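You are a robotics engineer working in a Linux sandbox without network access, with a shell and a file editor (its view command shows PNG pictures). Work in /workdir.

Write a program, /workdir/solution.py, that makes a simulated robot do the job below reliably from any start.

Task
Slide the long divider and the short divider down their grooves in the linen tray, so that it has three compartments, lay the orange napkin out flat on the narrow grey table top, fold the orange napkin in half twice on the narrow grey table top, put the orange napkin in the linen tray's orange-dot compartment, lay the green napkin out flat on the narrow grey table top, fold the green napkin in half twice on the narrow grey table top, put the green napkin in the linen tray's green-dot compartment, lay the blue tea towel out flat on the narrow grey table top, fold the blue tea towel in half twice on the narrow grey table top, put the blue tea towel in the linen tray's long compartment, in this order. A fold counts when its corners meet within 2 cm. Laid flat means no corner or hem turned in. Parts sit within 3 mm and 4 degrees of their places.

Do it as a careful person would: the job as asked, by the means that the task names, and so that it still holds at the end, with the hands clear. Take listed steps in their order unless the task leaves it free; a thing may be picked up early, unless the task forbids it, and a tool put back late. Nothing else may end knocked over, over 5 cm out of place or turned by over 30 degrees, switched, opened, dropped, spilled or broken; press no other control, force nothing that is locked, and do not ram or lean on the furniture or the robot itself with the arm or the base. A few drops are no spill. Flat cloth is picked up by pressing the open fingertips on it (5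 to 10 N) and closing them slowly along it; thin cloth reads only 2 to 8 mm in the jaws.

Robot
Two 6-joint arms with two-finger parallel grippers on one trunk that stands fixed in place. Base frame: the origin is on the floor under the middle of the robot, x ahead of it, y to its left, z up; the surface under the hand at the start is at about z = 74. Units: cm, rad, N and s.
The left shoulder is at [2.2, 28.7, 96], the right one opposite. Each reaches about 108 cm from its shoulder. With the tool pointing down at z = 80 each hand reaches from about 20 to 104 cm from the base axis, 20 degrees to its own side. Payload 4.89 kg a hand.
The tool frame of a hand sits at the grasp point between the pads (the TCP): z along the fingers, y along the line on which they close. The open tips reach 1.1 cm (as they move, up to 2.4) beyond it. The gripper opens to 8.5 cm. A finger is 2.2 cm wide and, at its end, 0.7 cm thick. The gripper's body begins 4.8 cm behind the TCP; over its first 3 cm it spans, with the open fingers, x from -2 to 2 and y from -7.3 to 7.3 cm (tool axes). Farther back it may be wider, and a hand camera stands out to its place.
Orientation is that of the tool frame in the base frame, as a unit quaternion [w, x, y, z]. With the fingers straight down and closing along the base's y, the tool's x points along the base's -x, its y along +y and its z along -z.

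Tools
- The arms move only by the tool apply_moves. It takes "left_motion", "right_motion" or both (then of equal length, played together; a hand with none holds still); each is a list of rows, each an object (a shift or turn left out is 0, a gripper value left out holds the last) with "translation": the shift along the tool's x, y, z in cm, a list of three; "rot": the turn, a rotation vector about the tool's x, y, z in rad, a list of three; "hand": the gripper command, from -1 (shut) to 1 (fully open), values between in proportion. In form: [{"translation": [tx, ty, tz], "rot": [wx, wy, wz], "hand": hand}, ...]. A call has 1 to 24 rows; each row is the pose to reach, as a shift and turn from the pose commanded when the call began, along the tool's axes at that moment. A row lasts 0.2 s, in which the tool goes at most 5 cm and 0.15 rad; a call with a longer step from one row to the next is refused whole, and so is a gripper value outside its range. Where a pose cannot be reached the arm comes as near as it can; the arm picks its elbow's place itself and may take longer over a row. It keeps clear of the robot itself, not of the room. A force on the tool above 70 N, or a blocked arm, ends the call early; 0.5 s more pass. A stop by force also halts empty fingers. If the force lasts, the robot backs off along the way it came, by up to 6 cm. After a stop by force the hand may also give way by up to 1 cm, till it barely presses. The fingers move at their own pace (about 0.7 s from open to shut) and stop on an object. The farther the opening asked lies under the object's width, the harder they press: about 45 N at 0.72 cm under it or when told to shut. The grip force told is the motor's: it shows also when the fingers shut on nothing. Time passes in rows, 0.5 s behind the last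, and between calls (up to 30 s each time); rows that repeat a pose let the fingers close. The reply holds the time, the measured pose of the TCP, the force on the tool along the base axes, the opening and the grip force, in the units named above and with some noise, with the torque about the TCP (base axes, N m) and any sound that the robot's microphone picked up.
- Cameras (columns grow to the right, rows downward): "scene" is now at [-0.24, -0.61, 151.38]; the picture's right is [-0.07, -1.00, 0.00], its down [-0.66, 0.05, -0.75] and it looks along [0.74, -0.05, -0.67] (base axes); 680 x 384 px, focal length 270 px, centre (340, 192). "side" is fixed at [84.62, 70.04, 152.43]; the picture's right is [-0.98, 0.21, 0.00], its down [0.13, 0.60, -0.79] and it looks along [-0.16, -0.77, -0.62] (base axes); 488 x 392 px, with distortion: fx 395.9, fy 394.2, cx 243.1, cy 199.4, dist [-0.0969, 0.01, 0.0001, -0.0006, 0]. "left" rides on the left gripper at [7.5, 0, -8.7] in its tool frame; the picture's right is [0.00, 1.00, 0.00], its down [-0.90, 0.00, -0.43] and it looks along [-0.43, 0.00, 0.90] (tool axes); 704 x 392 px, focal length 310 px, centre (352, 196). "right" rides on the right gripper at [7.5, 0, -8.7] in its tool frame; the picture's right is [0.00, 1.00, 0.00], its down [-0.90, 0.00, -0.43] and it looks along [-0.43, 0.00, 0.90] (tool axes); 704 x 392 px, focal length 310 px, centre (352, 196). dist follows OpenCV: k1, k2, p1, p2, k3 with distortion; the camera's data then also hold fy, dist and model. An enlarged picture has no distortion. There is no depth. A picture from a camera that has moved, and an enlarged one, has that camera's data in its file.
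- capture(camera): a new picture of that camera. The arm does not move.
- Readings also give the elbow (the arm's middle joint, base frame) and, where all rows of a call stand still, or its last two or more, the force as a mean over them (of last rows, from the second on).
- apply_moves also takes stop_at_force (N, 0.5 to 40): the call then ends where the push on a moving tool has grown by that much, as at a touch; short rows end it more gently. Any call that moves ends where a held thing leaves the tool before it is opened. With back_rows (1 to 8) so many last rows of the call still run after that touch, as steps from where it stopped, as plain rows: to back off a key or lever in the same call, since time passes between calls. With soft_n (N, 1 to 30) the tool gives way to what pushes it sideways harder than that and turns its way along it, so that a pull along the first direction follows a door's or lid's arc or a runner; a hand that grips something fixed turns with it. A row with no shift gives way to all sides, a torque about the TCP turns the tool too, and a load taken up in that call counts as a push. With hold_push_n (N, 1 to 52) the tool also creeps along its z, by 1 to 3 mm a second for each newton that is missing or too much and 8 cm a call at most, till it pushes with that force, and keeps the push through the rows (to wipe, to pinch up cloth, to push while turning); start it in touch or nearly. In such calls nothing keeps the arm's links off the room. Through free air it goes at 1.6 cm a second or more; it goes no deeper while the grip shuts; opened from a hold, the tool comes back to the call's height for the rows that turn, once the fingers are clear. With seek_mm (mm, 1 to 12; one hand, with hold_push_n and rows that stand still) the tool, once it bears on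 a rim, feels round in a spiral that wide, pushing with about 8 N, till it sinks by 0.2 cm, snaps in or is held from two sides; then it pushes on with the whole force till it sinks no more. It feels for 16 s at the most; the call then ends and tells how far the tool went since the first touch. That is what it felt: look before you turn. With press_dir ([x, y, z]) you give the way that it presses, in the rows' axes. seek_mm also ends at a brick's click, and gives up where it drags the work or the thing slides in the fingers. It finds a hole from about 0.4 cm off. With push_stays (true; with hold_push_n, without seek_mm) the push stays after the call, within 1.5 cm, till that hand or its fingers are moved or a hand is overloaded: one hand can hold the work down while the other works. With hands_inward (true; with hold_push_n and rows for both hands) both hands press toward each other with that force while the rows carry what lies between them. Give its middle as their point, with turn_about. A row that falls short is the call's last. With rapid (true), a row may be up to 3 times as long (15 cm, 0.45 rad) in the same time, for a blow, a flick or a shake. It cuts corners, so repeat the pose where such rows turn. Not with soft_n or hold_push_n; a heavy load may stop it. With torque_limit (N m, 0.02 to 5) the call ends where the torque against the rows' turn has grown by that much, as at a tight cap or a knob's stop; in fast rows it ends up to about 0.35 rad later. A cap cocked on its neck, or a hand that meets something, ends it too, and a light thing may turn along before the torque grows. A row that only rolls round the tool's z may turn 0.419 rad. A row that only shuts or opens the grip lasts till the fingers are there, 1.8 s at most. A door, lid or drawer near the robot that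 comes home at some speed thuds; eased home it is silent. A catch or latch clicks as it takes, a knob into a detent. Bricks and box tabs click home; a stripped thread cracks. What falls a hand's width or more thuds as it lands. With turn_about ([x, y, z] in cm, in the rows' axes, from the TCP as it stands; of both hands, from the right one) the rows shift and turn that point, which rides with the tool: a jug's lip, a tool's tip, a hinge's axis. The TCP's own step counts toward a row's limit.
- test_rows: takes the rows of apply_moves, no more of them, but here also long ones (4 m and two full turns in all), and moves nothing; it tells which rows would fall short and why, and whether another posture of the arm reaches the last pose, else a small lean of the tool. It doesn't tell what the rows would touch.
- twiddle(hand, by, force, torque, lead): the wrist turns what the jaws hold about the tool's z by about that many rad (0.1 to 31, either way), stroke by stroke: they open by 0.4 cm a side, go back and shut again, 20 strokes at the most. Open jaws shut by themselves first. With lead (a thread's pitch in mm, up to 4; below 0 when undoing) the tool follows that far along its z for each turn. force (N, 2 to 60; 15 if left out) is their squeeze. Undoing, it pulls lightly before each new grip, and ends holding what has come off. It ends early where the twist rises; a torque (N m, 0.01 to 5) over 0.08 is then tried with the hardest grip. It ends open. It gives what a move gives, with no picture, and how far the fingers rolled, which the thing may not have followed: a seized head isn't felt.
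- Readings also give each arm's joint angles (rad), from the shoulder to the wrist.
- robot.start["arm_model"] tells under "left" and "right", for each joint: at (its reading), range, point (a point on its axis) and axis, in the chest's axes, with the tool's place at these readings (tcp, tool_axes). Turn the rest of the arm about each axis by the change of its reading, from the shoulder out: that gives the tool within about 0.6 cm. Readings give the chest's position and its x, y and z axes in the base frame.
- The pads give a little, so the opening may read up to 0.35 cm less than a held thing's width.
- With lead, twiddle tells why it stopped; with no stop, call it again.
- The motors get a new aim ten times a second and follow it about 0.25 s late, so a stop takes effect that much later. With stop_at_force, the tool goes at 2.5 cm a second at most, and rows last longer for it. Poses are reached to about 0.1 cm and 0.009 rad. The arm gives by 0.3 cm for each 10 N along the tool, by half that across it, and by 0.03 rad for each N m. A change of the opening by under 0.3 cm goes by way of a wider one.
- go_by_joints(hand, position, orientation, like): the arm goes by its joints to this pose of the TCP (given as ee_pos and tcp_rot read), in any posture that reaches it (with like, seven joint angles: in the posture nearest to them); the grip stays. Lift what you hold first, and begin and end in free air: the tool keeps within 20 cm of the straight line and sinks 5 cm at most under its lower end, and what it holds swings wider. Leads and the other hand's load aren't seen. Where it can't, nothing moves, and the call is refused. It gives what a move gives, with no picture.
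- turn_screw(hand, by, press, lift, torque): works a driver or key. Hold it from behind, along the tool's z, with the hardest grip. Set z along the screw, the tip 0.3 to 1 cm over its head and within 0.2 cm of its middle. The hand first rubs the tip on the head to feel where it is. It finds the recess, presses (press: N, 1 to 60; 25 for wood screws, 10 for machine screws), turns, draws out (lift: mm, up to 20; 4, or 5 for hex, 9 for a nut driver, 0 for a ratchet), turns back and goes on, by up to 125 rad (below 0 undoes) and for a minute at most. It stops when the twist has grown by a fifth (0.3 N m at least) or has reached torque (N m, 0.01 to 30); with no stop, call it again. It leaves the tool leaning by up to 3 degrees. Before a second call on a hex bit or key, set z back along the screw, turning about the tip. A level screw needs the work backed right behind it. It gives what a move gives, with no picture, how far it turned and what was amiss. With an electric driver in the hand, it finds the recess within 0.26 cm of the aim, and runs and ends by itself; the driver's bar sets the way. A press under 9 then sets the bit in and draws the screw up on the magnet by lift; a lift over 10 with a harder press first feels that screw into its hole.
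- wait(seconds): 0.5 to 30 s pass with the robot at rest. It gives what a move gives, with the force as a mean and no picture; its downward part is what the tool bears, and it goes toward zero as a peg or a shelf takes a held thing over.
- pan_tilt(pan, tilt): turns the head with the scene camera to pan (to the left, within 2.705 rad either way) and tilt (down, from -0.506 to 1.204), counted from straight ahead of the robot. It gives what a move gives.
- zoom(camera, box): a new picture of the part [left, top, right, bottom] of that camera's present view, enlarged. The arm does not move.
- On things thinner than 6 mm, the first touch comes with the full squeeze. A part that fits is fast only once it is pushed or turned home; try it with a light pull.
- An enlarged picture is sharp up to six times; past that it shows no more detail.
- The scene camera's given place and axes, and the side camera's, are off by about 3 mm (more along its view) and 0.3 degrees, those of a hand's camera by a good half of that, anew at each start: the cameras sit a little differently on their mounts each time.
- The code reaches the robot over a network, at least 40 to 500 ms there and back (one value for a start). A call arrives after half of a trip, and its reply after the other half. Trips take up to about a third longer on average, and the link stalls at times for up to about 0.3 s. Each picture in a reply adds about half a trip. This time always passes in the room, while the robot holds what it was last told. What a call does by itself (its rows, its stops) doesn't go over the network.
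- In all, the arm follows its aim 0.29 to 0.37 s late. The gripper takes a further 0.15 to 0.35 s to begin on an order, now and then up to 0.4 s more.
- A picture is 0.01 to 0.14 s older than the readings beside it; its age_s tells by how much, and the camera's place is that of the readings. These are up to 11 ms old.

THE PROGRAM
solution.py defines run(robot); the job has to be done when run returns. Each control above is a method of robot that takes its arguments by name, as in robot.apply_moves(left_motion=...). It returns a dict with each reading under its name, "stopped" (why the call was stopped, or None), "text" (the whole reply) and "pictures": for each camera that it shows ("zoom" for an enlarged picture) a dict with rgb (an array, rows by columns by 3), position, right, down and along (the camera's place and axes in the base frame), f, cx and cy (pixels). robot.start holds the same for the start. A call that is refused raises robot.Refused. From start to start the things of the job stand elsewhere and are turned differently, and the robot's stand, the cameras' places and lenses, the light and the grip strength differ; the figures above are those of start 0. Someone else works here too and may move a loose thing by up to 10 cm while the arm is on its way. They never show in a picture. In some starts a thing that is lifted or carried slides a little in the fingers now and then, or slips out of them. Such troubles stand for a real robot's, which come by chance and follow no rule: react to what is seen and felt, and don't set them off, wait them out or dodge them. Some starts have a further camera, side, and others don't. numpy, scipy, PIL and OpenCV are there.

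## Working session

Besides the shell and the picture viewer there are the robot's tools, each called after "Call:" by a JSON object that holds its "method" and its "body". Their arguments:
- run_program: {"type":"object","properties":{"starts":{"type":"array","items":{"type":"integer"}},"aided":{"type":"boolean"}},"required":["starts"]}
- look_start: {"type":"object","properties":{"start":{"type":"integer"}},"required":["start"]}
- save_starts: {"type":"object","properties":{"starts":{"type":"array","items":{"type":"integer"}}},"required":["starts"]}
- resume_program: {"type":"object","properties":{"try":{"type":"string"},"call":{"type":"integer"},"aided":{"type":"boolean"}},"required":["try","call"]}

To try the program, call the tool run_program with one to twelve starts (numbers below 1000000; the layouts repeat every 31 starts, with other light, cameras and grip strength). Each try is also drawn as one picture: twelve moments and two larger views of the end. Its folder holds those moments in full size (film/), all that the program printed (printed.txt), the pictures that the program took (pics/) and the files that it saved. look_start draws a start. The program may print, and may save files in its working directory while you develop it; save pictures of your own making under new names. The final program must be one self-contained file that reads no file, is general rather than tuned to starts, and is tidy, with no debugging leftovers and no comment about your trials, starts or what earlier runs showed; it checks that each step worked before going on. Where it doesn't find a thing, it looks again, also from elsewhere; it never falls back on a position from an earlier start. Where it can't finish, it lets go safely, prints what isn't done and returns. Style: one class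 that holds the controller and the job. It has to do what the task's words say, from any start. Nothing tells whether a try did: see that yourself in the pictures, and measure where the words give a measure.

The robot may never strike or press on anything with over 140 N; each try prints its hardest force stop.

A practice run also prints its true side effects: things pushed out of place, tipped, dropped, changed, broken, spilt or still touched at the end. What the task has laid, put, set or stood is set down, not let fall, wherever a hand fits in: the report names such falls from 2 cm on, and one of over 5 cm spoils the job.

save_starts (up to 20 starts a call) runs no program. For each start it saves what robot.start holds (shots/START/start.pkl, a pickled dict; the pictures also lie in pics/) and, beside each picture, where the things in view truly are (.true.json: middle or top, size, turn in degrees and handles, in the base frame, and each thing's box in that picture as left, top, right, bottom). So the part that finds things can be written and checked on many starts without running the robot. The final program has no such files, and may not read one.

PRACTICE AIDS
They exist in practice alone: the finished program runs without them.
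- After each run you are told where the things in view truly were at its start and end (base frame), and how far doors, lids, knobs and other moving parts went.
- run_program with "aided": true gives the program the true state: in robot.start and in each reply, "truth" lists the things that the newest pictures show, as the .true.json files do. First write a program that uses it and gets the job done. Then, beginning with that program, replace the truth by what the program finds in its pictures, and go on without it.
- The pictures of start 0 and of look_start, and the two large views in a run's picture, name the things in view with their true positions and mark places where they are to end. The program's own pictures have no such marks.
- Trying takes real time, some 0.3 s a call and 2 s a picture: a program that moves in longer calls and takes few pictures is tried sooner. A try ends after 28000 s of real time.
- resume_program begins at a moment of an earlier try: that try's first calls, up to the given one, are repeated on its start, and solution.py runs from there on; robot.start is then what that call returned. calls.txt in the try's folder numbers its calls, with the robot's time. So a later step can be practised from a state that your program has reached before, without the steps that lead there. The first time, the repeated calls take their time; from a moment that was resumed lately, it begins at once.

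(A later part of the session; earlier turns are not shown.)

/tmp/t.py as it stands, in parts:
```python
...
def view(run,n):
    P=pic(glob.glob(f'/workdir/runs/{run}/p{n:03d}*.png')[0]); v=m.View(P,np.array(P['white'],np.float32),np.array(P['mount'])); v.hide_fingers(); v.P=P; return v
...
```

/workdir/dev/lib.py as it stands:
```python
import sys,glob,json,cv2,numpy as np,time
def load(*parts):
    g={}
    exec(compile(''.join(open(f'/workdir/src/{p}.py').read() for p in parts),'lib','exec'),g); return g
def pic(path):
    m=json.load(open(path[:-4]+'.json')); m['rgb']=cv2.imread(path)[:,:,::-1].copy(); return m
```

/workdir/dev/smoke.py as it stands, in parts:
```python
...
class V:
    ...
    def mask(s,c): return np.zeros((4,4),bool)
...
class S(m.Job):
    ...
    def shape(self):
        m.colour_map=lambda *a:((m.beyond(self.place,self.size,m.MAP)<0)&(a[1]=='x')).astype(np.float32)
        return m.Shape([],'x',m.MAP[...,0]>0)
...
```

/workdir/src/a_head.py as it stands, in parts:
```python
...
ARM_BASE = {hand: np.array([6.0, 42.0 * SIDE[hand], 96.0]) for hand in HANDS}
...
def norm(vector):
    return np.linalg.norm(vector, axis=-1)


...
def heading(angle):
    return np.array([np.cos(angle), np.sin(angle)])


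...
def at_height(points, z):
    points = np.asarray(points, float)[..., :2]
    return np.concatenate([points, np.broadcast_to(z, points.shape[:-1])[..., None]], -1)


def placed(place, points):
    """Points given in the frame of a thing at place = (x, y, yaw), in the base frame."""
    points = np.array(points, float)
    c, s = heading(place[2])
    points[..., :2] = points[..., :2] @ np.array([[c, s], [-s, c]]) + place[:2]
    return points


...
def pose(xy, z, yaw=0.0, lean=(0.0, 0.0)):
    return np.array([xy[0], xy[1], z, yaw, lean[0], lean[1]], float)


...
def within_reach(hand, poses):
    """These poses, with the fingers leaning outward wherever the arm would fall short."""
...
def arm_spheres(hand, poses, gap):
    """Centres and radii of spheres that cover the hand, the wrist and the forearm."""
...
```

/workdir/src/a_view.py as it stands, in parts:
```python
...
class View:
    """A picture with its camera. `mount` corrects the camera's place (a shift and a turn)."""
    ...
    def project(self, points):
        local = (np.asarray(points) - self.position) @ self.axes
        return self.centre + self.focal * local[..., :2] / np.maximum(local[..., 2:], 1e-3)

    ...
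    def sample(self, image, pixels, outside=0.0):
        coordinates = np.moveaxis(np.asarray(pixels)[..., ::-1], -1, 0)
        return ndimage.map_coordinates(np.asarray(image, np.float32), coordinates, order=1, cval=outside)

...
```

View /tmp/a.png

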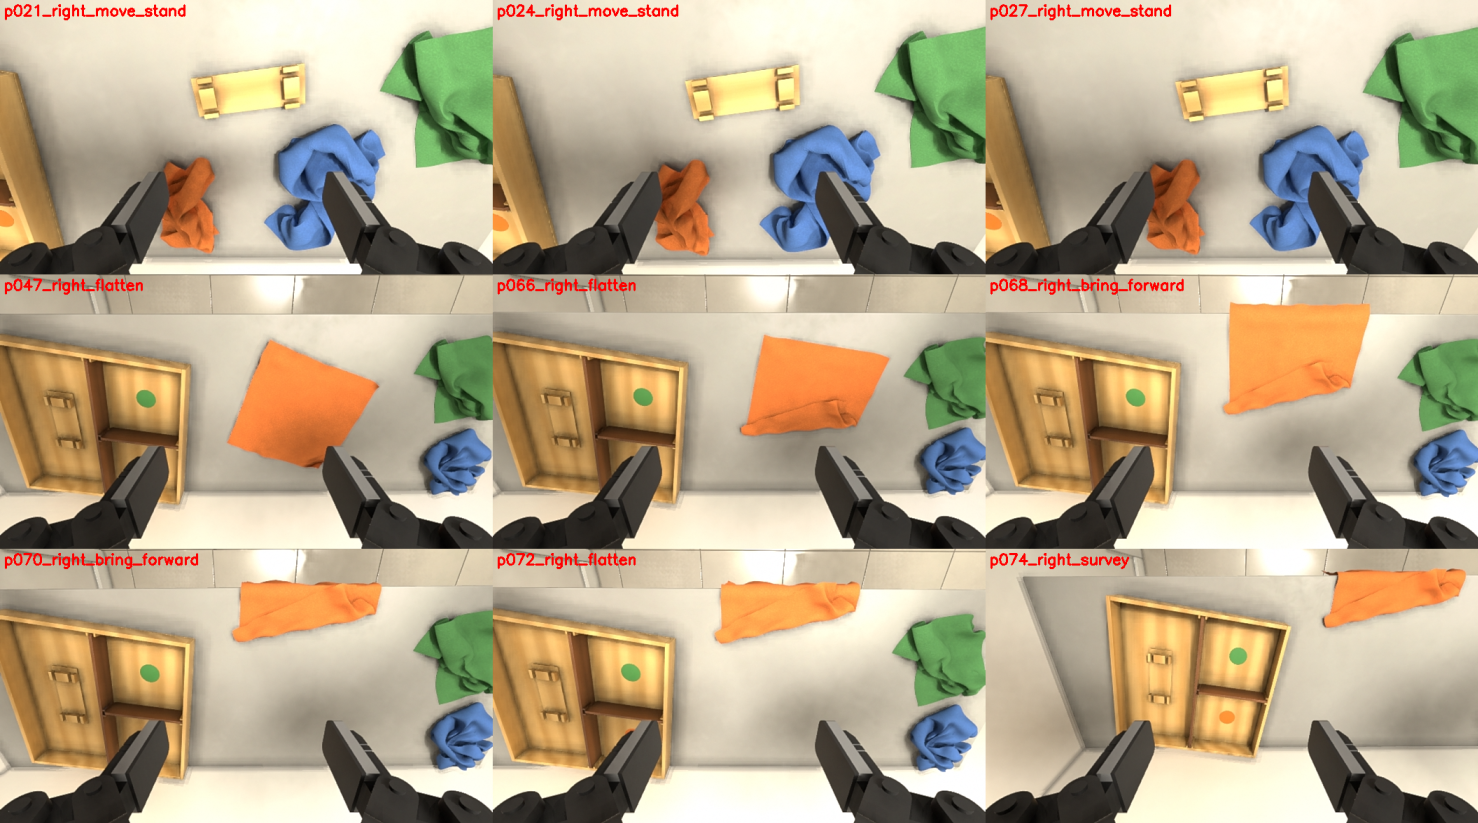

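View /workdir/runs/033_start68/film.png

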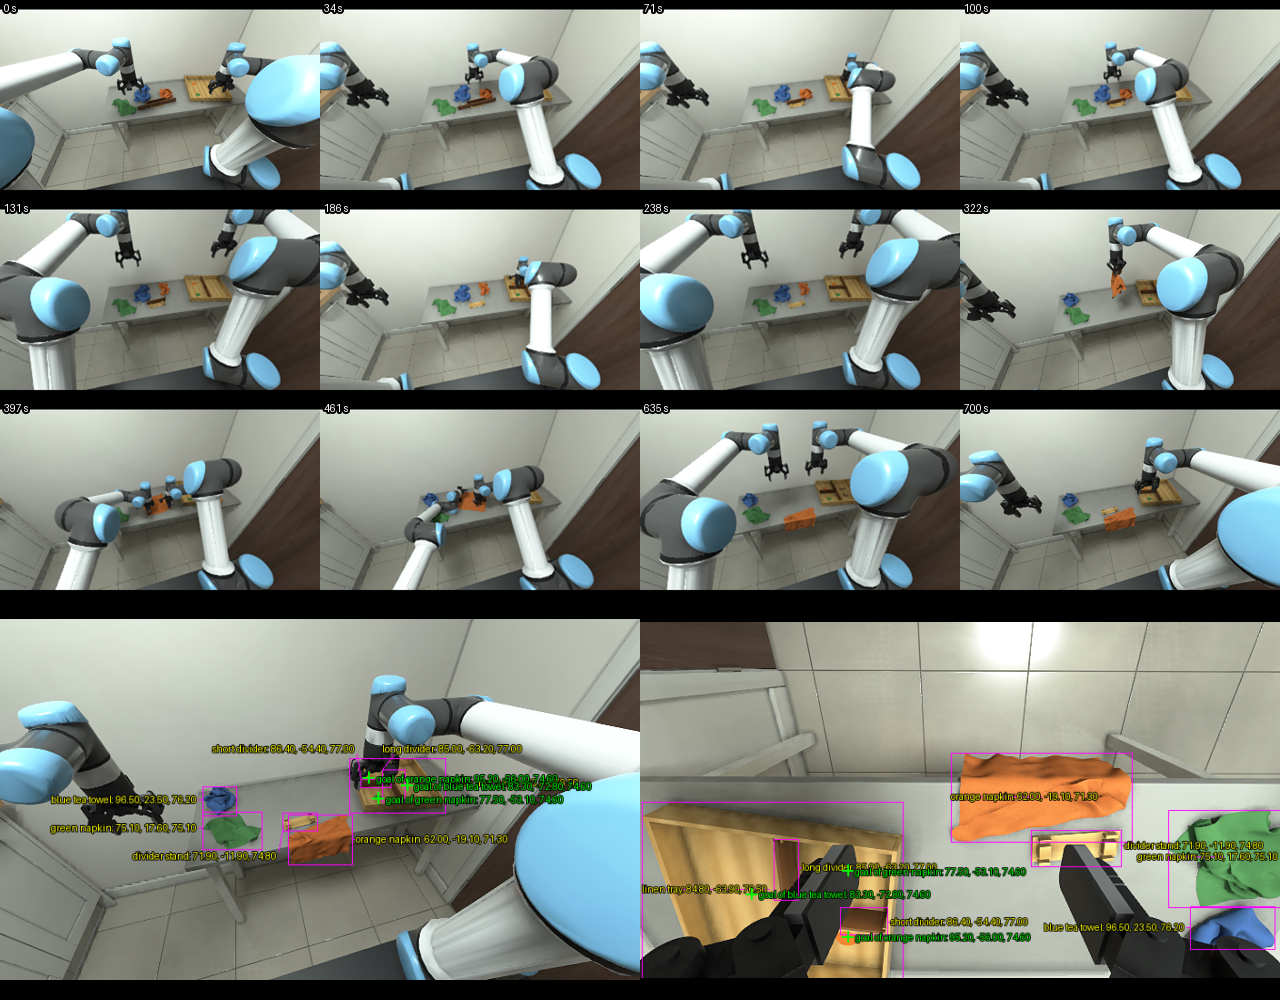

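```bash
cd /workdir; cat > /tmp/t3.py <<'E'
import sys; sys.path.insert(0,'/workdir/dev'); from t import *
run='033_start68'; ims=[]
for n,pt in ((65,(72,-15)),(66,(72,-15)),(67,(63,-18)),(68,(63,-18)),(71,(62,-18)),(72,(62,-18)),(21,(72,-11.5)),(20,(72,-11.5))):
    v=view(run,n); u=v.project(np.array([*pt,74.3])).round().astype(int)
    s=np.s_[u[1]-3:u[1]+4,u[0]-3:u[0]+4]
    print(n,v.P['white'],'raw',v.P['rgb'][s].mean((0,1)),'hsv',v.hue[s].mean(),v.saturation[s].mean(),v.value[s].mean())
    im=v.P['rgb'][:,:,::-1].copy(); k=v.mask('orange' if n>30 else 'wood'); im[k]=im[k]//2+np.array([127,0,127],np.uint8); ims.append(cv2.resize(im,None,fx=0.55,fy=0.55))
cv2.imwrite('/tmp/a.png',np.vstack([np.hstack(ims[:4]),np.hstack(ims[4:])]))
E
python3 /tmp/t3.py
```

```text
65 [1.0087224245071411, 0.9666704535484314, 1.0226315259933472] raw [217.51 127.43  63.71] hsv 22.547829 0.7029731 0.860167
66 [0.9119937419891357, 0.9814184904098511, 1.1322925090789795] raw [254.41 148.35  70.04] hsv 26.049513 0.65778196 0.9099518
67 [1.0087224245071411, 0.9666704535484314, 1.0226315259933472] raw [237.69 139.76  70.88] hsv 22.461075 0.6976802 0.94017863
68 [0.9119937419891357, 0.9814184904098511, 1.1322925090789795] raw [254.53 169.18  81.41] hsv 31.684532 0.60276157 0.9102719
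71 [1.0087224245071411, 0.9666704535484314, 1.0226315259933472] raw [233.33 136.63  69.06] hsv 22.39309 0.69972736 0.92314523
72 [0.9119937419891357, 0.9814184904098511, 1.1322925090789795] raw [254.43 173.1   83.33] hsv 32.90789 0.59312314 0.9100472
21 [0.9119937419891357, 0.9814184904098511, 1.1322925090789795] raw [254.73 246.69 144.08] hsv 67.43092 0.32640237 0.94930565
20 [0.9119937419891357, 0.9814184904098511, 1.1322925090789795] raw [254.47 229.57 133.14] hsv 55.208187 0.34978595 0.9101862
```

View /tmp/a.png

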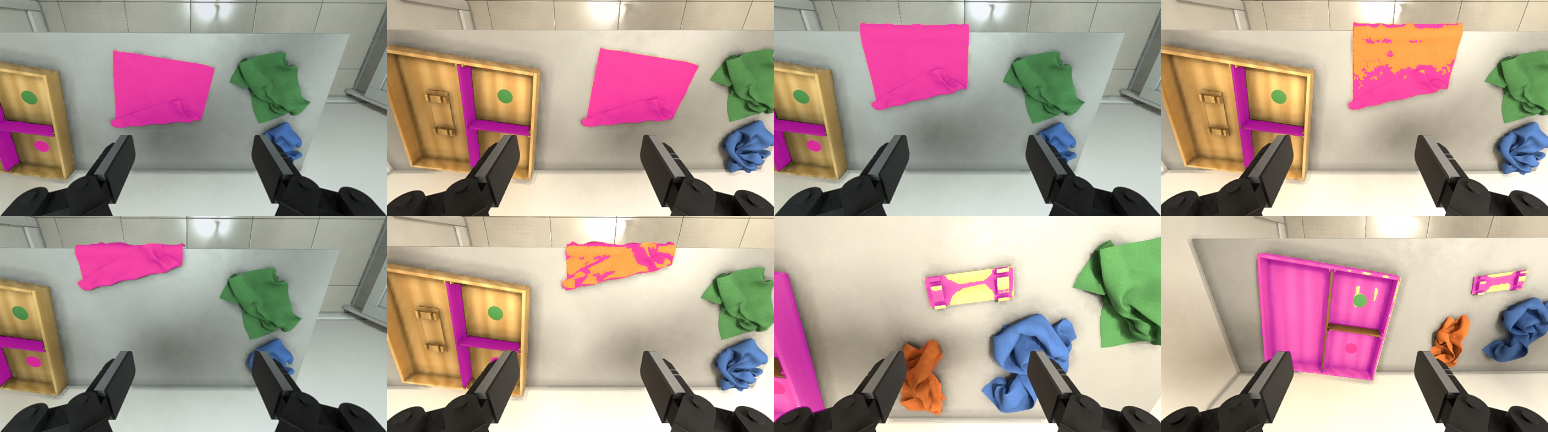

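```bash
cd /workdir; cat > /tmp/t4.py <<'E'
import sys; sys.path.insert(0,'/workdir/dev'); from t import *
for r in range(88,112,2):
    xy=m.ARM_BASE['left'][:2]+r*m.heading(-0.5)
    p=m.within_reach('left',m.pose(xy,74.3,-0.4)); c,rad=m.arm_spheres('left',p,0)
    print(r,'lean %.2f'%m.norm(p[4:]),'low %.1f'%(c[-8:,2]-rad[-8:]).min(),end=' | ')
print()
import re
rows={c:[] for c in('orange','green','blue')}
for f in sorted(glob.glob('/workdir/runs/03[0123]_start*/log.txt')):
    run=f.split('/')[-2]; col=None; got=set()
    for l in open(f):
        if '> put_away' in l: col=l.split()[-1]
        if 'SEE neat_corners' in l and col not in got:
            got.add(col); p=int(l.split()[3][1:]); at=eval(re.search(r'at (\[.*?\])',l).group(1))
            for n in (p-1,p):
                v=view(run,n); g=np.stack(np.meshgrid(np.linspace(-11,11,20),np.linspace(-11,11,20)),-1).reshape(-1,2)
                u=v.project(m.at_height(m.placed(at,g),74.3)); raw=np.stack([v.sample(v.P['rgb'][...,k],u) for k in range(3)],-1)
                rows[col].append((np.percentile(raw.max(1),90),run[9:],n-p,np.median(raw,0).round(),np.percentile(v.sample(v.hue,u),(3,97)).round(1),np.percentile(v.sample(v.saturation,u),(3,97)).round(2),np.round(v.P['white'],2)))
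for c,R in rows.items():
    R.sort(key=lambda r:r[0]); print(c,len(R),'hue',min(r[4][0] for r in R),max(r[4][1] for r in R),'sat',min(r[5][0] for r in R),max(r[5][1] for r in R))
    for r in R[:2]+R[-5:]: print('  ',*r)
E
python3 /tmp/t4.py
```

```text
88 lean 0.00 low 95.4 | 90 lean 0.00 low 95.4 | 92 lean 0.07 low 94.6 | 94 lean 0.15 low 93.4 | 96 lean 0.22 low 92.2 | 98 lean 0.30 low 90.6 | 100 lean 0.39 low 88.8 | 102 lean 0.50 low 86.5 | 104 lean 0.62 low 83.5 | 106 lean 0.79 low 79.0 | 108 lean 1.25 low 66.0 | 110 lean 2.18 low 43.8 | 
orange 82 hue 21.4 29.6 sat 0.61 0.72
   209.32257 36 -1 [190. 109.  56.] [21.5 22.6] [0.7  0.72] [1.02 0.98 1.  ]
   210.14648 67 0 [198. 111.  55.] [21.8 24.5] [0.67 0.72] [0.98 0.98 1.04]
   254.97456 43 -1 [244. 139.  74.] [21.6 25. ] [0.67 0.71] [1.01 0.98 1.  ]
   254.9892 46 0 [249. 143.  75.] [21.7 25.5] [0.66 0.7 ] [1.   0.98 1.02]
   255.0 39 0 [254. 147.  73.] [22.  28.8] [0.63 0.71] [0.97 0.97 1.06]
   255.0 44 0 [252. 150.  84.] [21.6 26. ] [0.65 0.7 ] [1.05 0.99 0.96]
   255.0 62 0 [254. 150.  76.] [22.  29.6] [0.61 0.69] [0.95 0.97 1.08]
green 82 hue 120.2 131.4 sat 0.38 0.41
   127.77222 42 0 [ 67. 113.  71.] [123.3 126.9] [0.4  0.41] [1.   1.   1.01]
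   136.66306 50 -1 [ 74. 124.  75.] [121.7 125. ] [0.39 0.4 ] [0.99 0.98 1.02]
   192.21652 51 0 [107. 175. 107.] [127.6 130.9] [0.39 0.41] [0.96 0.98 1.07]
   195.77283 53 0 [106. 175. 103.] [127.1 130.4] [0.4  0.41] [0.96 0.97 1.09]
   202.0622 59 0 [104. 181. 107.] [124.8 127.1] [0.39 0.4 ] [1.01 0.95 1.04]
   206.43117 44 0 [107. 188. 125.] [124.3 127.5] [0.39 0.4 ] [1.05 0.99 0.96]
   209.79512 62 0 [116. 190. 114.] [128.2 131.3] [0.4  0.41] [0.95 0.97 1.08]
blue 78 hue 218.0 220.7 sat 0.56 0.62
   163.7564 55 -1 [ 67.  98. 148.] [218.7 219.7] [0.58 0.59] [0.96 0.98 1.05]
   170.1913 50 0 [ 78. 107. 154.] [218.9 219.9] [0.58 0.59] [0.91 0.99 1.12]
   235.61307 59 0 [ 90. 143. 211.] [218.7 219.8] [0.58 0.59] [1.01 0.95 1.04]
   235.9707 64 0 [ 92. 138. 218.] [219.2 220.5] [0.6  0.61] [0.98 0.98 1.04]
   246.53444 53 0 [103. 152. 224.] [219.1 220.3] [0.59 0.6 ] [0.96 0.97 1.09]
   253.9453 64 -1 [ 95. 145. 233.] [218.6 219.6] [0.57 0.59] [1.02 0.99 0.99]
   254.873 44 0 [ 90. 142. 236.] [218.  219.8] [0.57 0.59] [1.05 0.99 0.96]
```

```bash
cd /workdir; cat > dev/seq.py <<'E'
import sys,re
f=f'runs/{sys.argv[1]}/log.txt'; col=None; out=''
for l in open(f):
    w=l.split()
    if '> put_away' in l: col=w[-1]; out+='\n##' if col==sys.argv[2] else ''
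    if col!=sys.argv[2]: continue
    if 'SEE flatten' in l or 'SEE neat' in l:
        m=re.search(r'SEE (\S+) (\S+) sides (\S+) gaps (\S+)',l); out+=f'\n{w[3]} {m[1][0]} {m[2]} {m[3]} {m[4]}'
    elif len(w)>5 and w[4]=='>': out+=' '+w[5]
    elif len(w)>4 and w[4] in('wiped','SETBACK'): out+=' '+w[4]
print(out)
E
python3 dev/seq.py 033_start64 blue; python3 dev/seq.py 033_start61 blue | head -23;  python3 dev/seq.py 033_start67 blue | head -20; python3 dev/seq.py 033_start59 orange | head -14
```

```text
## put_away
p125 f 0.16 [11.1,16.0,12.1,21.4] [0.9,1.5,2.3,2.3] lift_by trail
p128 f 0.23 [19.2,17.6,14.5,19.2] [1.4,2.6,1.0,1.8] spread
p131 f 0.55 [20.0,34.4,24.1,29.2] [1.5,0.9,0.6,0.8] spread
p134 f 0.75 [34.9,31.3,32.4,29.9] [1.3,0.9,0.6,0.5] spread
p137 f 0.65 [31.7,27.5,35.9,25.2] [1.8,1.5,0.5,0.5] spread
p140 f 0.67 [35.1,24.4,32.3,28.3] [1.2,0.7,0.4,0.3] spread
p143 f 0.82 [33.5,30.2,37.5,29.5] [1.4,0.7,0.6,0.7] spread
p146 f 0.82 [36.8,30.3,36.1,29.5] [0.5,0.6,0.5,0.5] spread
p149 f 0.88 [36.8,29.4,40.5,29.5] [1.1,0.4,0.5,1.1] spread
p152 f 0.91 [40.6,29.8,40.1,29.6] [0.4,0.4,0.7,0.3] spread
p155 f 0.91 [40.0,30.2,40.8,29.5] [0.5,0.5,0.6,1.1] spread
p158 f 0.91 [40.6,30.0,40.1,29.4] [0.4,0.6,0.8,0.4] spread
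p161 f 0.91 [40.4,30.0,41.0,29.3] [0.3,0.7,0.6,1.0] spread
p164 f 0.88 [39.5,28.1,40.3,28.4] [1.2,0.4,0.5,0.5] spread
p167 f 0.91 [40.5,30.0,40.8,29.5] [0.4,0.6,0.7,0.8] spread
p170 f 0.91 [40.6,30.0,40.3,29.3] [0.4,0.4,0.5,0.3] spread
p173 f 0.92 [40.6,30.1,41.0,29.5] [0.3,0.6,0.6,1.0] lift_by trail
p176 f 0.59 [13.2,33.1,27.7,42.1] [1.3,1.2,0.8,2.7] spread
p179 f 0.6 [45.2,9.8,40.0,29.2] [2.1,1.0,0.6,1.4] spread
p182 f 0.82 [40.8,24.3,43.6,28.1] [0.6,1.1,1.2,0.4] wiped
p184 f 0.79 [41.0,24.1,42.3,26.9] [0.7,0.9,0.6,0.6] relay
p188 f 0.96 [42.5,29.5,43.6,29.5] [0.7,1.5,0.7,0.5] wiped
p190 f 0.94 [43.3,28.8,43.0,29.3] [0.9,0.9,0.5,0.8] relay
p194 f 0.97 [43.0,30.2,43.7,30.0] [1.1,0.7,0.8,0.3] wiped
p196 f 0.92 [40.7,29.5,43.5,30.0] [1.1,0.9,0.7,0.7] relay
p200 f 0.98 [43.3,29.8,43.8,29.9] [0.7,0.6,0.6,0.8]
p202 n 0.98 [43.4,29.8,43.8,29.9] [0.8,0.6,0.6,0.8] fold
p211 n 0.5 [44.0,15.3,44.3,14.5] [0.9,0.5,0.4,0.5] fold
p220 n 0.25 [15.2,22.1,15.3,22.3] [0.6,0.6,0.6,0.8] turn_round return_stand carry
p228 n 0.26 [15.3,23.0,15.1,22.4] [0.7,0.8,0.5,0.6] SETBACK
## put_away carry
p236 f 0.26 [15.1,23.0,15.1,22.4] [0.6,0.8,0.6,0.6] lift_by trail
p239 f 0.21 [15.0,17.5,14.5,20.3] [1.0,1.3,0.9,0.9] spread
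p242 f 0.39 [21.2,26.3,14.4,32.9] [2.1,0.8,0.9,1.3] spread
p245 f 0.65 [44.3,27.9,42.7,13.3] [1.2,0.8,0.7,1.6] relay

## put_away
p122 f 0.17 [16.5,16.4,16.6,13.0] [1.7,2.1,1.1,2.2] lift_by trail
p125 f 0.2 [20.4,13.3,15.1,16.4] [2.0,2.5,1.5,1.8] spread
p128 f 0.39 [24.5,23.2,19.9,24.8] [2.2,0.7,1.4,0.6] spread
p131 f 0.85 [24.8,41.8,28.0,43.2] [0.6,0.4,0.8,0.7] spread
p134 f 0.88 [41.5,29.4,38.8,29.8] [0.4,0.6,0.7,0.3] spread
p137 f 0.82 [39.4,29.9,40.7,24.4] [0.9,0.5,0.6,0.7] spread
p140 f 0.89 [40.2,30.3,38.9,29.8] [0.7,0.6,1.1,0.4] spread
p143 f 0.82 [39.4,30.0,40.9,25.4] [0.7,0.5,0.6,0.6] spread
p146 f 0.91 [40.5,30.1,40.0,29.6] [0.7,0.7,1.0,0.3] spread
p149 f 0.82 [39.5,29.9,40.9,25.5] [0.9,0.5,0.7,0.8] spread SETBACK
p151 f 0.8 [39.9,29.2,40.0,24.8] [0.8,0.6,0.8,0.6] spread
p154 f 0.78 [39.7,27.8,38.1,26.3] [0.8,0.6,1.0,0.5] spread
p157 f 0.8 [38.2,29.2,40.6,25.4] [0.8,0.5,0.8,0.9] spread
p160 f 0.9 [40.4,30.4,39.3,29.6] [0.7,0.5,1.0,0.5] lift_by trail
p163 f 0.4 [37.4,8.5,37.7,17.5] [2.1,0.9,1.1,1.3] spread
p166 f 0.55 [45.6,22.8,43.7,9.5] [1.6,1.3,1.5,1.1] spread
p169 f 0.84 [44.0,24.2,43.5,26.2] [0.5,0.6,0.9,0.5] relay
p173 f 0.97 [43.0,29.5,43.5,30.0] [0.4,1.1,0.7,1.1] wiped wiped
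p175 f 0.91 [42.2,29.0,43.0,28.0] [0.4,0.6,0.9,0.7] relay
p181 f 0.97 [43.0,29.8,43.3,29.5] [0.6,0.5,0.5,0.3]
p183 n 0.97 [43.0,29.8,43.3,29.5] [0.7,0.6,0.6,0.3] fold

## put_away
p143 f 0.16 [12.8,14.3,13.8,17.8] [1.6,1.8,0.7,2.7] lift_by trail
p146 f 0.27 [28.9,10.2,27.7,10.8] [1.7,1.3,0.6,1.1] spread
p149 f 0.36 [35.4,6.5,33.3,17.0] [1.6,1.4,0.5,1.2] spread
p152 f 0.29 [37.4,19.2,27.4,13.1] [1.0,1.9,1.4,0.4] spread
p155 f 0.28 [37.3,18.4,33.6,9.7] [0.8,1.5,1.3,0.9] lift_by trail
p158 f 0.31 [39.7,8.1,36.6,10.1] [1.7,2.0,2.3,1.6] spread
p161 f 0.5 [43.8,24.7,19.7,27.5] [0.5,2.3,1.8,1.2] spread
p164 f 0.43 [42.2,5.6,45.7,23.5] [0.4,1.8,0.6,0.5] spread
p167 f 0.45 [42.3,6.1,46.5,25.1] [0.6,2.1,0.6,0.6] lift_by trail
p170 f 0.45 [49.5,8.6,48.0,6.7] [1.5,1.9,0.6,1.9] spread
p173 f 0.56 [51.2,23.8,25.3,28.0] [0.9,2.1,2.0,1.0] spread
p176 f 0.94 [42.7,28.3,43.6,29.0] [2.3,0.6,1.1,0.9] wiped wiped wiped
p178 f 0.89 [42.2,28.4,40.5,27.6] [0.3,0.6,1.0,0.9] spread
p181 f 0.84 [43.3,28.0,43.4,23.8] [0.4,0.7,0.8,0.4] relay
p185 f 0.97 [43.0,29.8,43.6,29.5] [0.4,0.5,1.0,0.8] wiped
p187 f 0.94 [43.0,29.3,43.5,28.8] [0.6,0.4,1.1,0.8] relay
p191 f 0.96 [43.0,29.5,43.5,29.7] [0.4,0.7,0.6,0.7]
p193 n 0.96 [43.0,29.5,43.4,29.7] [0.3,0.6,0.7,0.8] fold

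## put_away carry move_heap
p24 f 0.24 [11.9,17.1,12.1,14.8] [1.4,0.8,1.5,2.6] lift_by trail
p27 f 0.3 [18.2,11.5,19.5,15.2] [1.8,0.7,2.2,2.4] spread
p30 f 0.47 [21.7,16.9,22.1,16.3] [0.9,0.4,0.5,1.1] lift_by trail
p33 f 0.52 [27.0,17.3,24.8,13.2] [0.6,0.4,1.9,1.0] spread
p36 f 0.65 [27.8,18.0,27.4,19.0] [0.7,0.5,0.7,0.8] relay
p40 f 0.97 [26.9,27.5,27.3,27.8] [0.4,0.5,0.4,0.7]
p42 n 0.97 [27.0,27.5,27.3,27.8] [0.4,0.5,0.4,0.8] fold
p51 n 0.48 [27.5,13.5,27.7,13.5] [0.6,0.5,0.6,0.4] fold
p60 n 0.25 [14.1,13.6,14.1,14.0] [0.8,0.5,0.6,0.6] turn_round
p63 n 0.26 [13.9,14.4,13.8,14.9] [0.5,0.8,0.9,0.5] SETBACK
## put_away
p68 f 0.26 [13.9,14.6,13.9,14.6] [0.6,0.9,0.7,0.5] lift_by trail
```

```bash
cd /workdir; python3 - <<'E'
import glob,re,cv2,numpy as np
ims=[]; 
for f in sorted(glob.glob('runs/033_start*/log.txt')):
    L=open(f).read().split('\n'); d=f[:-7]
    for i,l in enumerate(L):
        if '> turn_round' in l:
            a=[x for x in L[:i] if 'SEE neat' in x][-1]; b=[x for x in L[i:] if 'SEE neat' in x][0]
            g=lambda x:re.search(r'sides (\S+)',x)[1]
            z=[x for x in L[i:i+3] if ' slid ' in x][0].split()
            print(d[-3:-1],g(a),g(b),re.search(r'at (\S+)',b)[1],z[6])
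            if d[-3:-1] in('59','64') and ('p63 ' in b or 'p228 ' in b) or d[-3:-1]=='69':
                for x in (a,b):
                    p=int(x.split()[3][1:])+1; im=cv2.imread(glob.glob(f'{d}p{p:03d}*.png')[0]); h,w=im.shape[:2]
                    im=cv2.resize(im[:,int(w/2-h*.55):int(w/2+h*.55)],(380,345),interpolation=cv2.INTER_AREA); cv2.putText(im,d[-3:]+str(p),(3,16),0,0.55,(0,0,255),2); ims.append(im)
while len(ims)%4: ims.append(ims[0]*0)
cv2.imwrite('/tmp/a.png',np.vstack([np.hstack(ims[i:i+4]) for i in range(0,8,4)]))
E
```

```text
58 [14.3,14.3,14.1,14.3] [14.0,14.3,14.4,14.3] [78.48,-6.24,-0.02] (73.08)
58 [14.1,14.0,14.1,14.0] [14.1,14.1,14.1,14.0] [79.78,-0.02,0.08] (73.08)
58 [15.2,22.5,15.3,22.1] [15.3,22.0,15.1,22.0] [75.77,12.44,-0.07] (73.14)
59 [14.1,13.6,14.1,14.0] [13.9,14.4,13.8,14.9] [78.48,-6.28,0.07] (73.11)
59 [14.0,13.8,14.0,14.0] [13.8,13.8,13.8,14.3] [77.18,-6.17,-0.04] (73.05)
59 [13.9,13.8,13.9,13.9] [13.8,14.0,13.8,14.0] [78.88,-0.56,0.0] (73.1)
59 [15.2,22.1,15.2,22.0] [15.2,22.0,15.3,21.8] [75.24,12.74,-0.08] (73.17)
60 [14.0,14.3,13.9,14.0] [13.8,14.2,14.1,14.1] [75.49,-11.68,-0.06] (73.15)
60 [14.0,14.3,13.9,14.5] [13.8,14.5,13.9,14.2] [80.62,-2.93,0.0] (73.09)
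60 [15.1,22.4,15.1,22.7] [15.1,22.2,15.0,21.8] [75.94,8.05,-0.1] (73.24)
61 [14.1,13.8,14.2,14.4] [13.8,14.3,13.9,14.1] [77.89,-6.47,0.12] (73.1)
61 [14.0,14.0,14.2,13.8] [14.1,14.6,14.0,14.5] [80.29,0.31,0.02] (73.11)
61 [15.2,22.7,15.3,21.9] [15.3,21.9,15.1,21.8] [76.07,13.57,-0.09] (73.18)
62 [13.9,13.6,14.0,13.6] [14.0,14.3,13.8,14.2] [78.25,-5.88,0.0] (73.09)
62 [14.0,14.4,14.3,13.8] [14.0,14.6,14.0,14.4] [80.86,0.45,0.04] (73.11)
62 [15.2,22.0,15.3,22.3] [15.2,22.5,15.0,22.5] [76.12,13.0,0.0] (73.15)
63 [14.1,13.3,14.0,13.5] [14.2,14.3,14.0,14.5] [78.12,-6.75,0.0] (73.09)
63 [14.3,13.8,14.0,13.8] [13.8,13.8,14.1,14.2] [80.78,-0.43,0.13] (73.09)
63 [15.3,22.5,15.0,22.5] [15.0,22.5,15.3,22.0] [76.5,13.54,-0.02] (73.17)
64 [13.8,14.3,14.0,13.7] [14.0,14.3,14.0,14.0] [78.63,-5.87,-0.0] (73.1)
64 [14.1,14.2,14.1,14.1] [13.9,14.4,14.1,14.1] [80.89,0.6,0.06] (73.12)
64 [15.2,22.1,15.3,22.3] [15.3,23.0,15.1,22.4] [76.34,13.34,-0.04] (73.18)
65 [13.8,14.1,14.3,14.4] [14.0,14.0,13.8,14.3] [80.25,-6.01,-0.0] (73.12)
65 [13.8,13.9,14.2,14.0] [14.2,14.5,14.1,14.6] [81.03,0.19,-0.04] (73.1)
65 [15.2,22.0,15.3,22.0] [15.3,22.2,15.3,21.9] [75.5,13.62,-0.04] (73.17)
66 [14.0,13.8,14.2,13.8] [13.8,14.0,14.0,14.2] [77.39,-6.12,-0.0] (73.1)
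66 [14.0,14.0,14.2,13.8] [14.0,14.5,14.0,14.3] [80.25,0.47,0.07] (73.08)
66 [15.3,22.5,15.2,22.0] [15.2,22.3,15.2,22.1] [76.17,12.45,-0.03] (73.13)
67 [14.0,14.3,13.9,14.1] [13.9,14.0,14.0,14.5] [75.13,-11.38,-0.0] (73.08)
67 [13.6,13.5,13.9,13.6] [13.8,14.3,13.6,14.3] [79.65,-1.89,0.03] (73.06)
67 [14.8,22.8,15.0,22.1] [15.0,22.0,14.8,22.1] [75.79,7.59,-0.04] (73.12)
69 [14.0,14.0,13.9,13.8] [14.0,14.3,13.9,14.7] [78.32,-6.4,0.08] (73.12)
69 [13.9,13.8,13.9,13.7] [13.8,14.1,14.0,13.9] [79.54,0.56,-0.1] (73.18)
69 [15.0,22.3,15.1,22.3] [15.1,22.6,15.1,22.5] [76.45,12.94,-0.03] (73.17)
```

View /tmp/a.png

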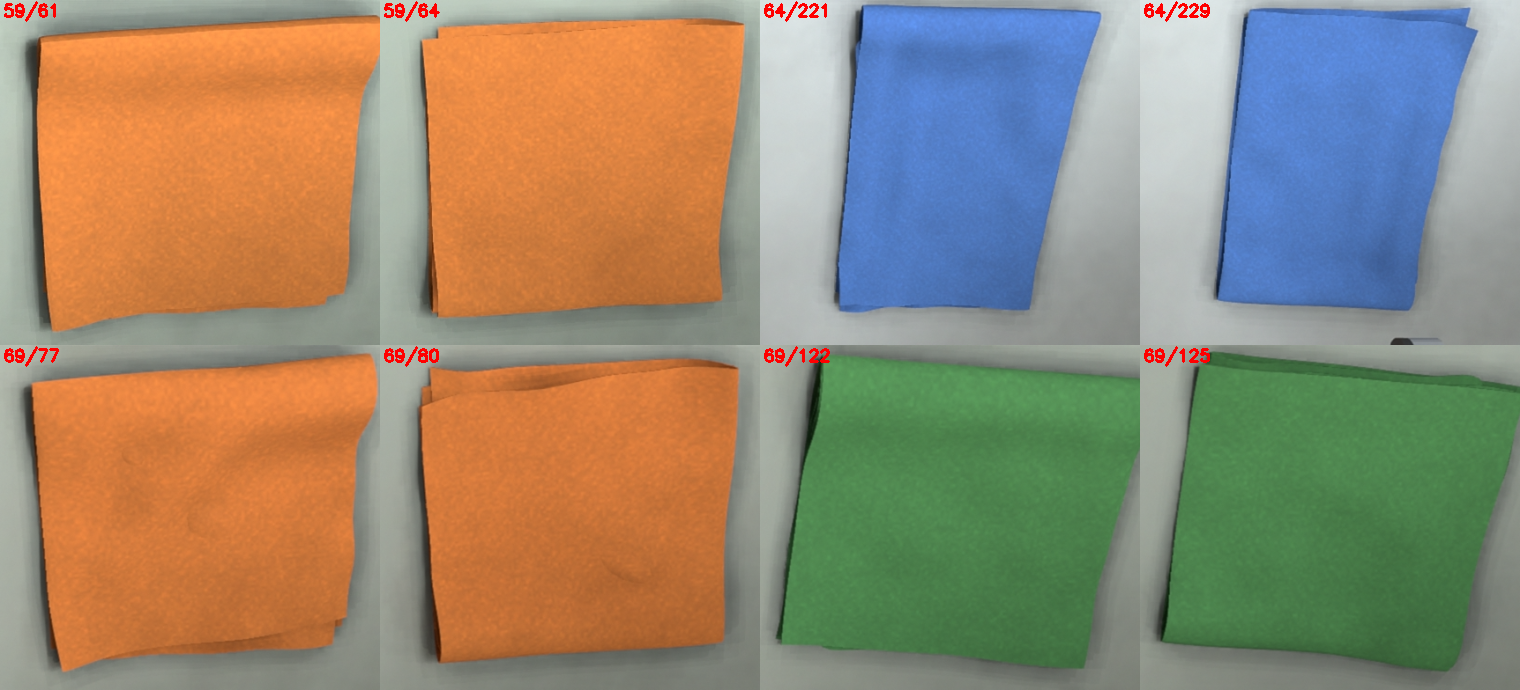

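```bash
cd /workdir; cat > dev/edges.py <<'E'
import sys; sys.path.insert(0,'/workdir/dev'); from t import *
import re
from lib import pic
ims=[]
for f in sorted(glob.glob(f'/workdir/runs/{sys.argv[1]}_start*/log.txt')):
    L=open(f).read().split('\n'); d=f[:-7]
    for i,l in enumerate(L):
        if '> turn_round' in l:
            b=[x for x in L[i:] if 'SEE neat' in x]
            if not b: continue
            b=b[0]; p=int(b.split()[3][1:])+1; at=eval(re.search(r'at (\S+)',b)[1]); nx=np.mean(eval(re.search(r'nearx (\S+)',b)[1]))
            P=pic(glob.glob(f'{d}p{p:03d}*.png')[0]); v=m.View(P,np.array(P['white'],np.float32),np.array(P['mount']))
            X,Y=np.meshgrid(np.arange(-1.2,3.6,0.045)+nx-at[0],np.arange(-8.6,8.6,0.045),indexing='ij')
            U=v.project(m.at_height(m.placed(at,np.stack([X,Y],-1)),74.4)).astype(np.float32)
            im=cv2.remap(P['rgb'][:,:,::-1].copy(),U[...,0],U[...,1],cv2.INTER_CUBIC).astype(np.float32)
            im=np.clip(im+2.0*(im-cv2.GaussianBlur(im,(0,0),4)),0,255).astype(np.uint8)
            cv2.putText(im,d[-3:]+str(p),(150,98),0,0.5,(0,0,0),1); cv2.line(im,(60,100),(60+44,100),(255,255,255),2); ims.append(im)
while len(ims)%4: ims.append(ims[0]*0)
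cv2.imwrite('/tmp/a.png',np.vstack([np.hstack(ims[i:i+4]) for i in range(0,len(ims),4)]))
E
python3 dev/edges.py 033
```

```text
(no output)
```

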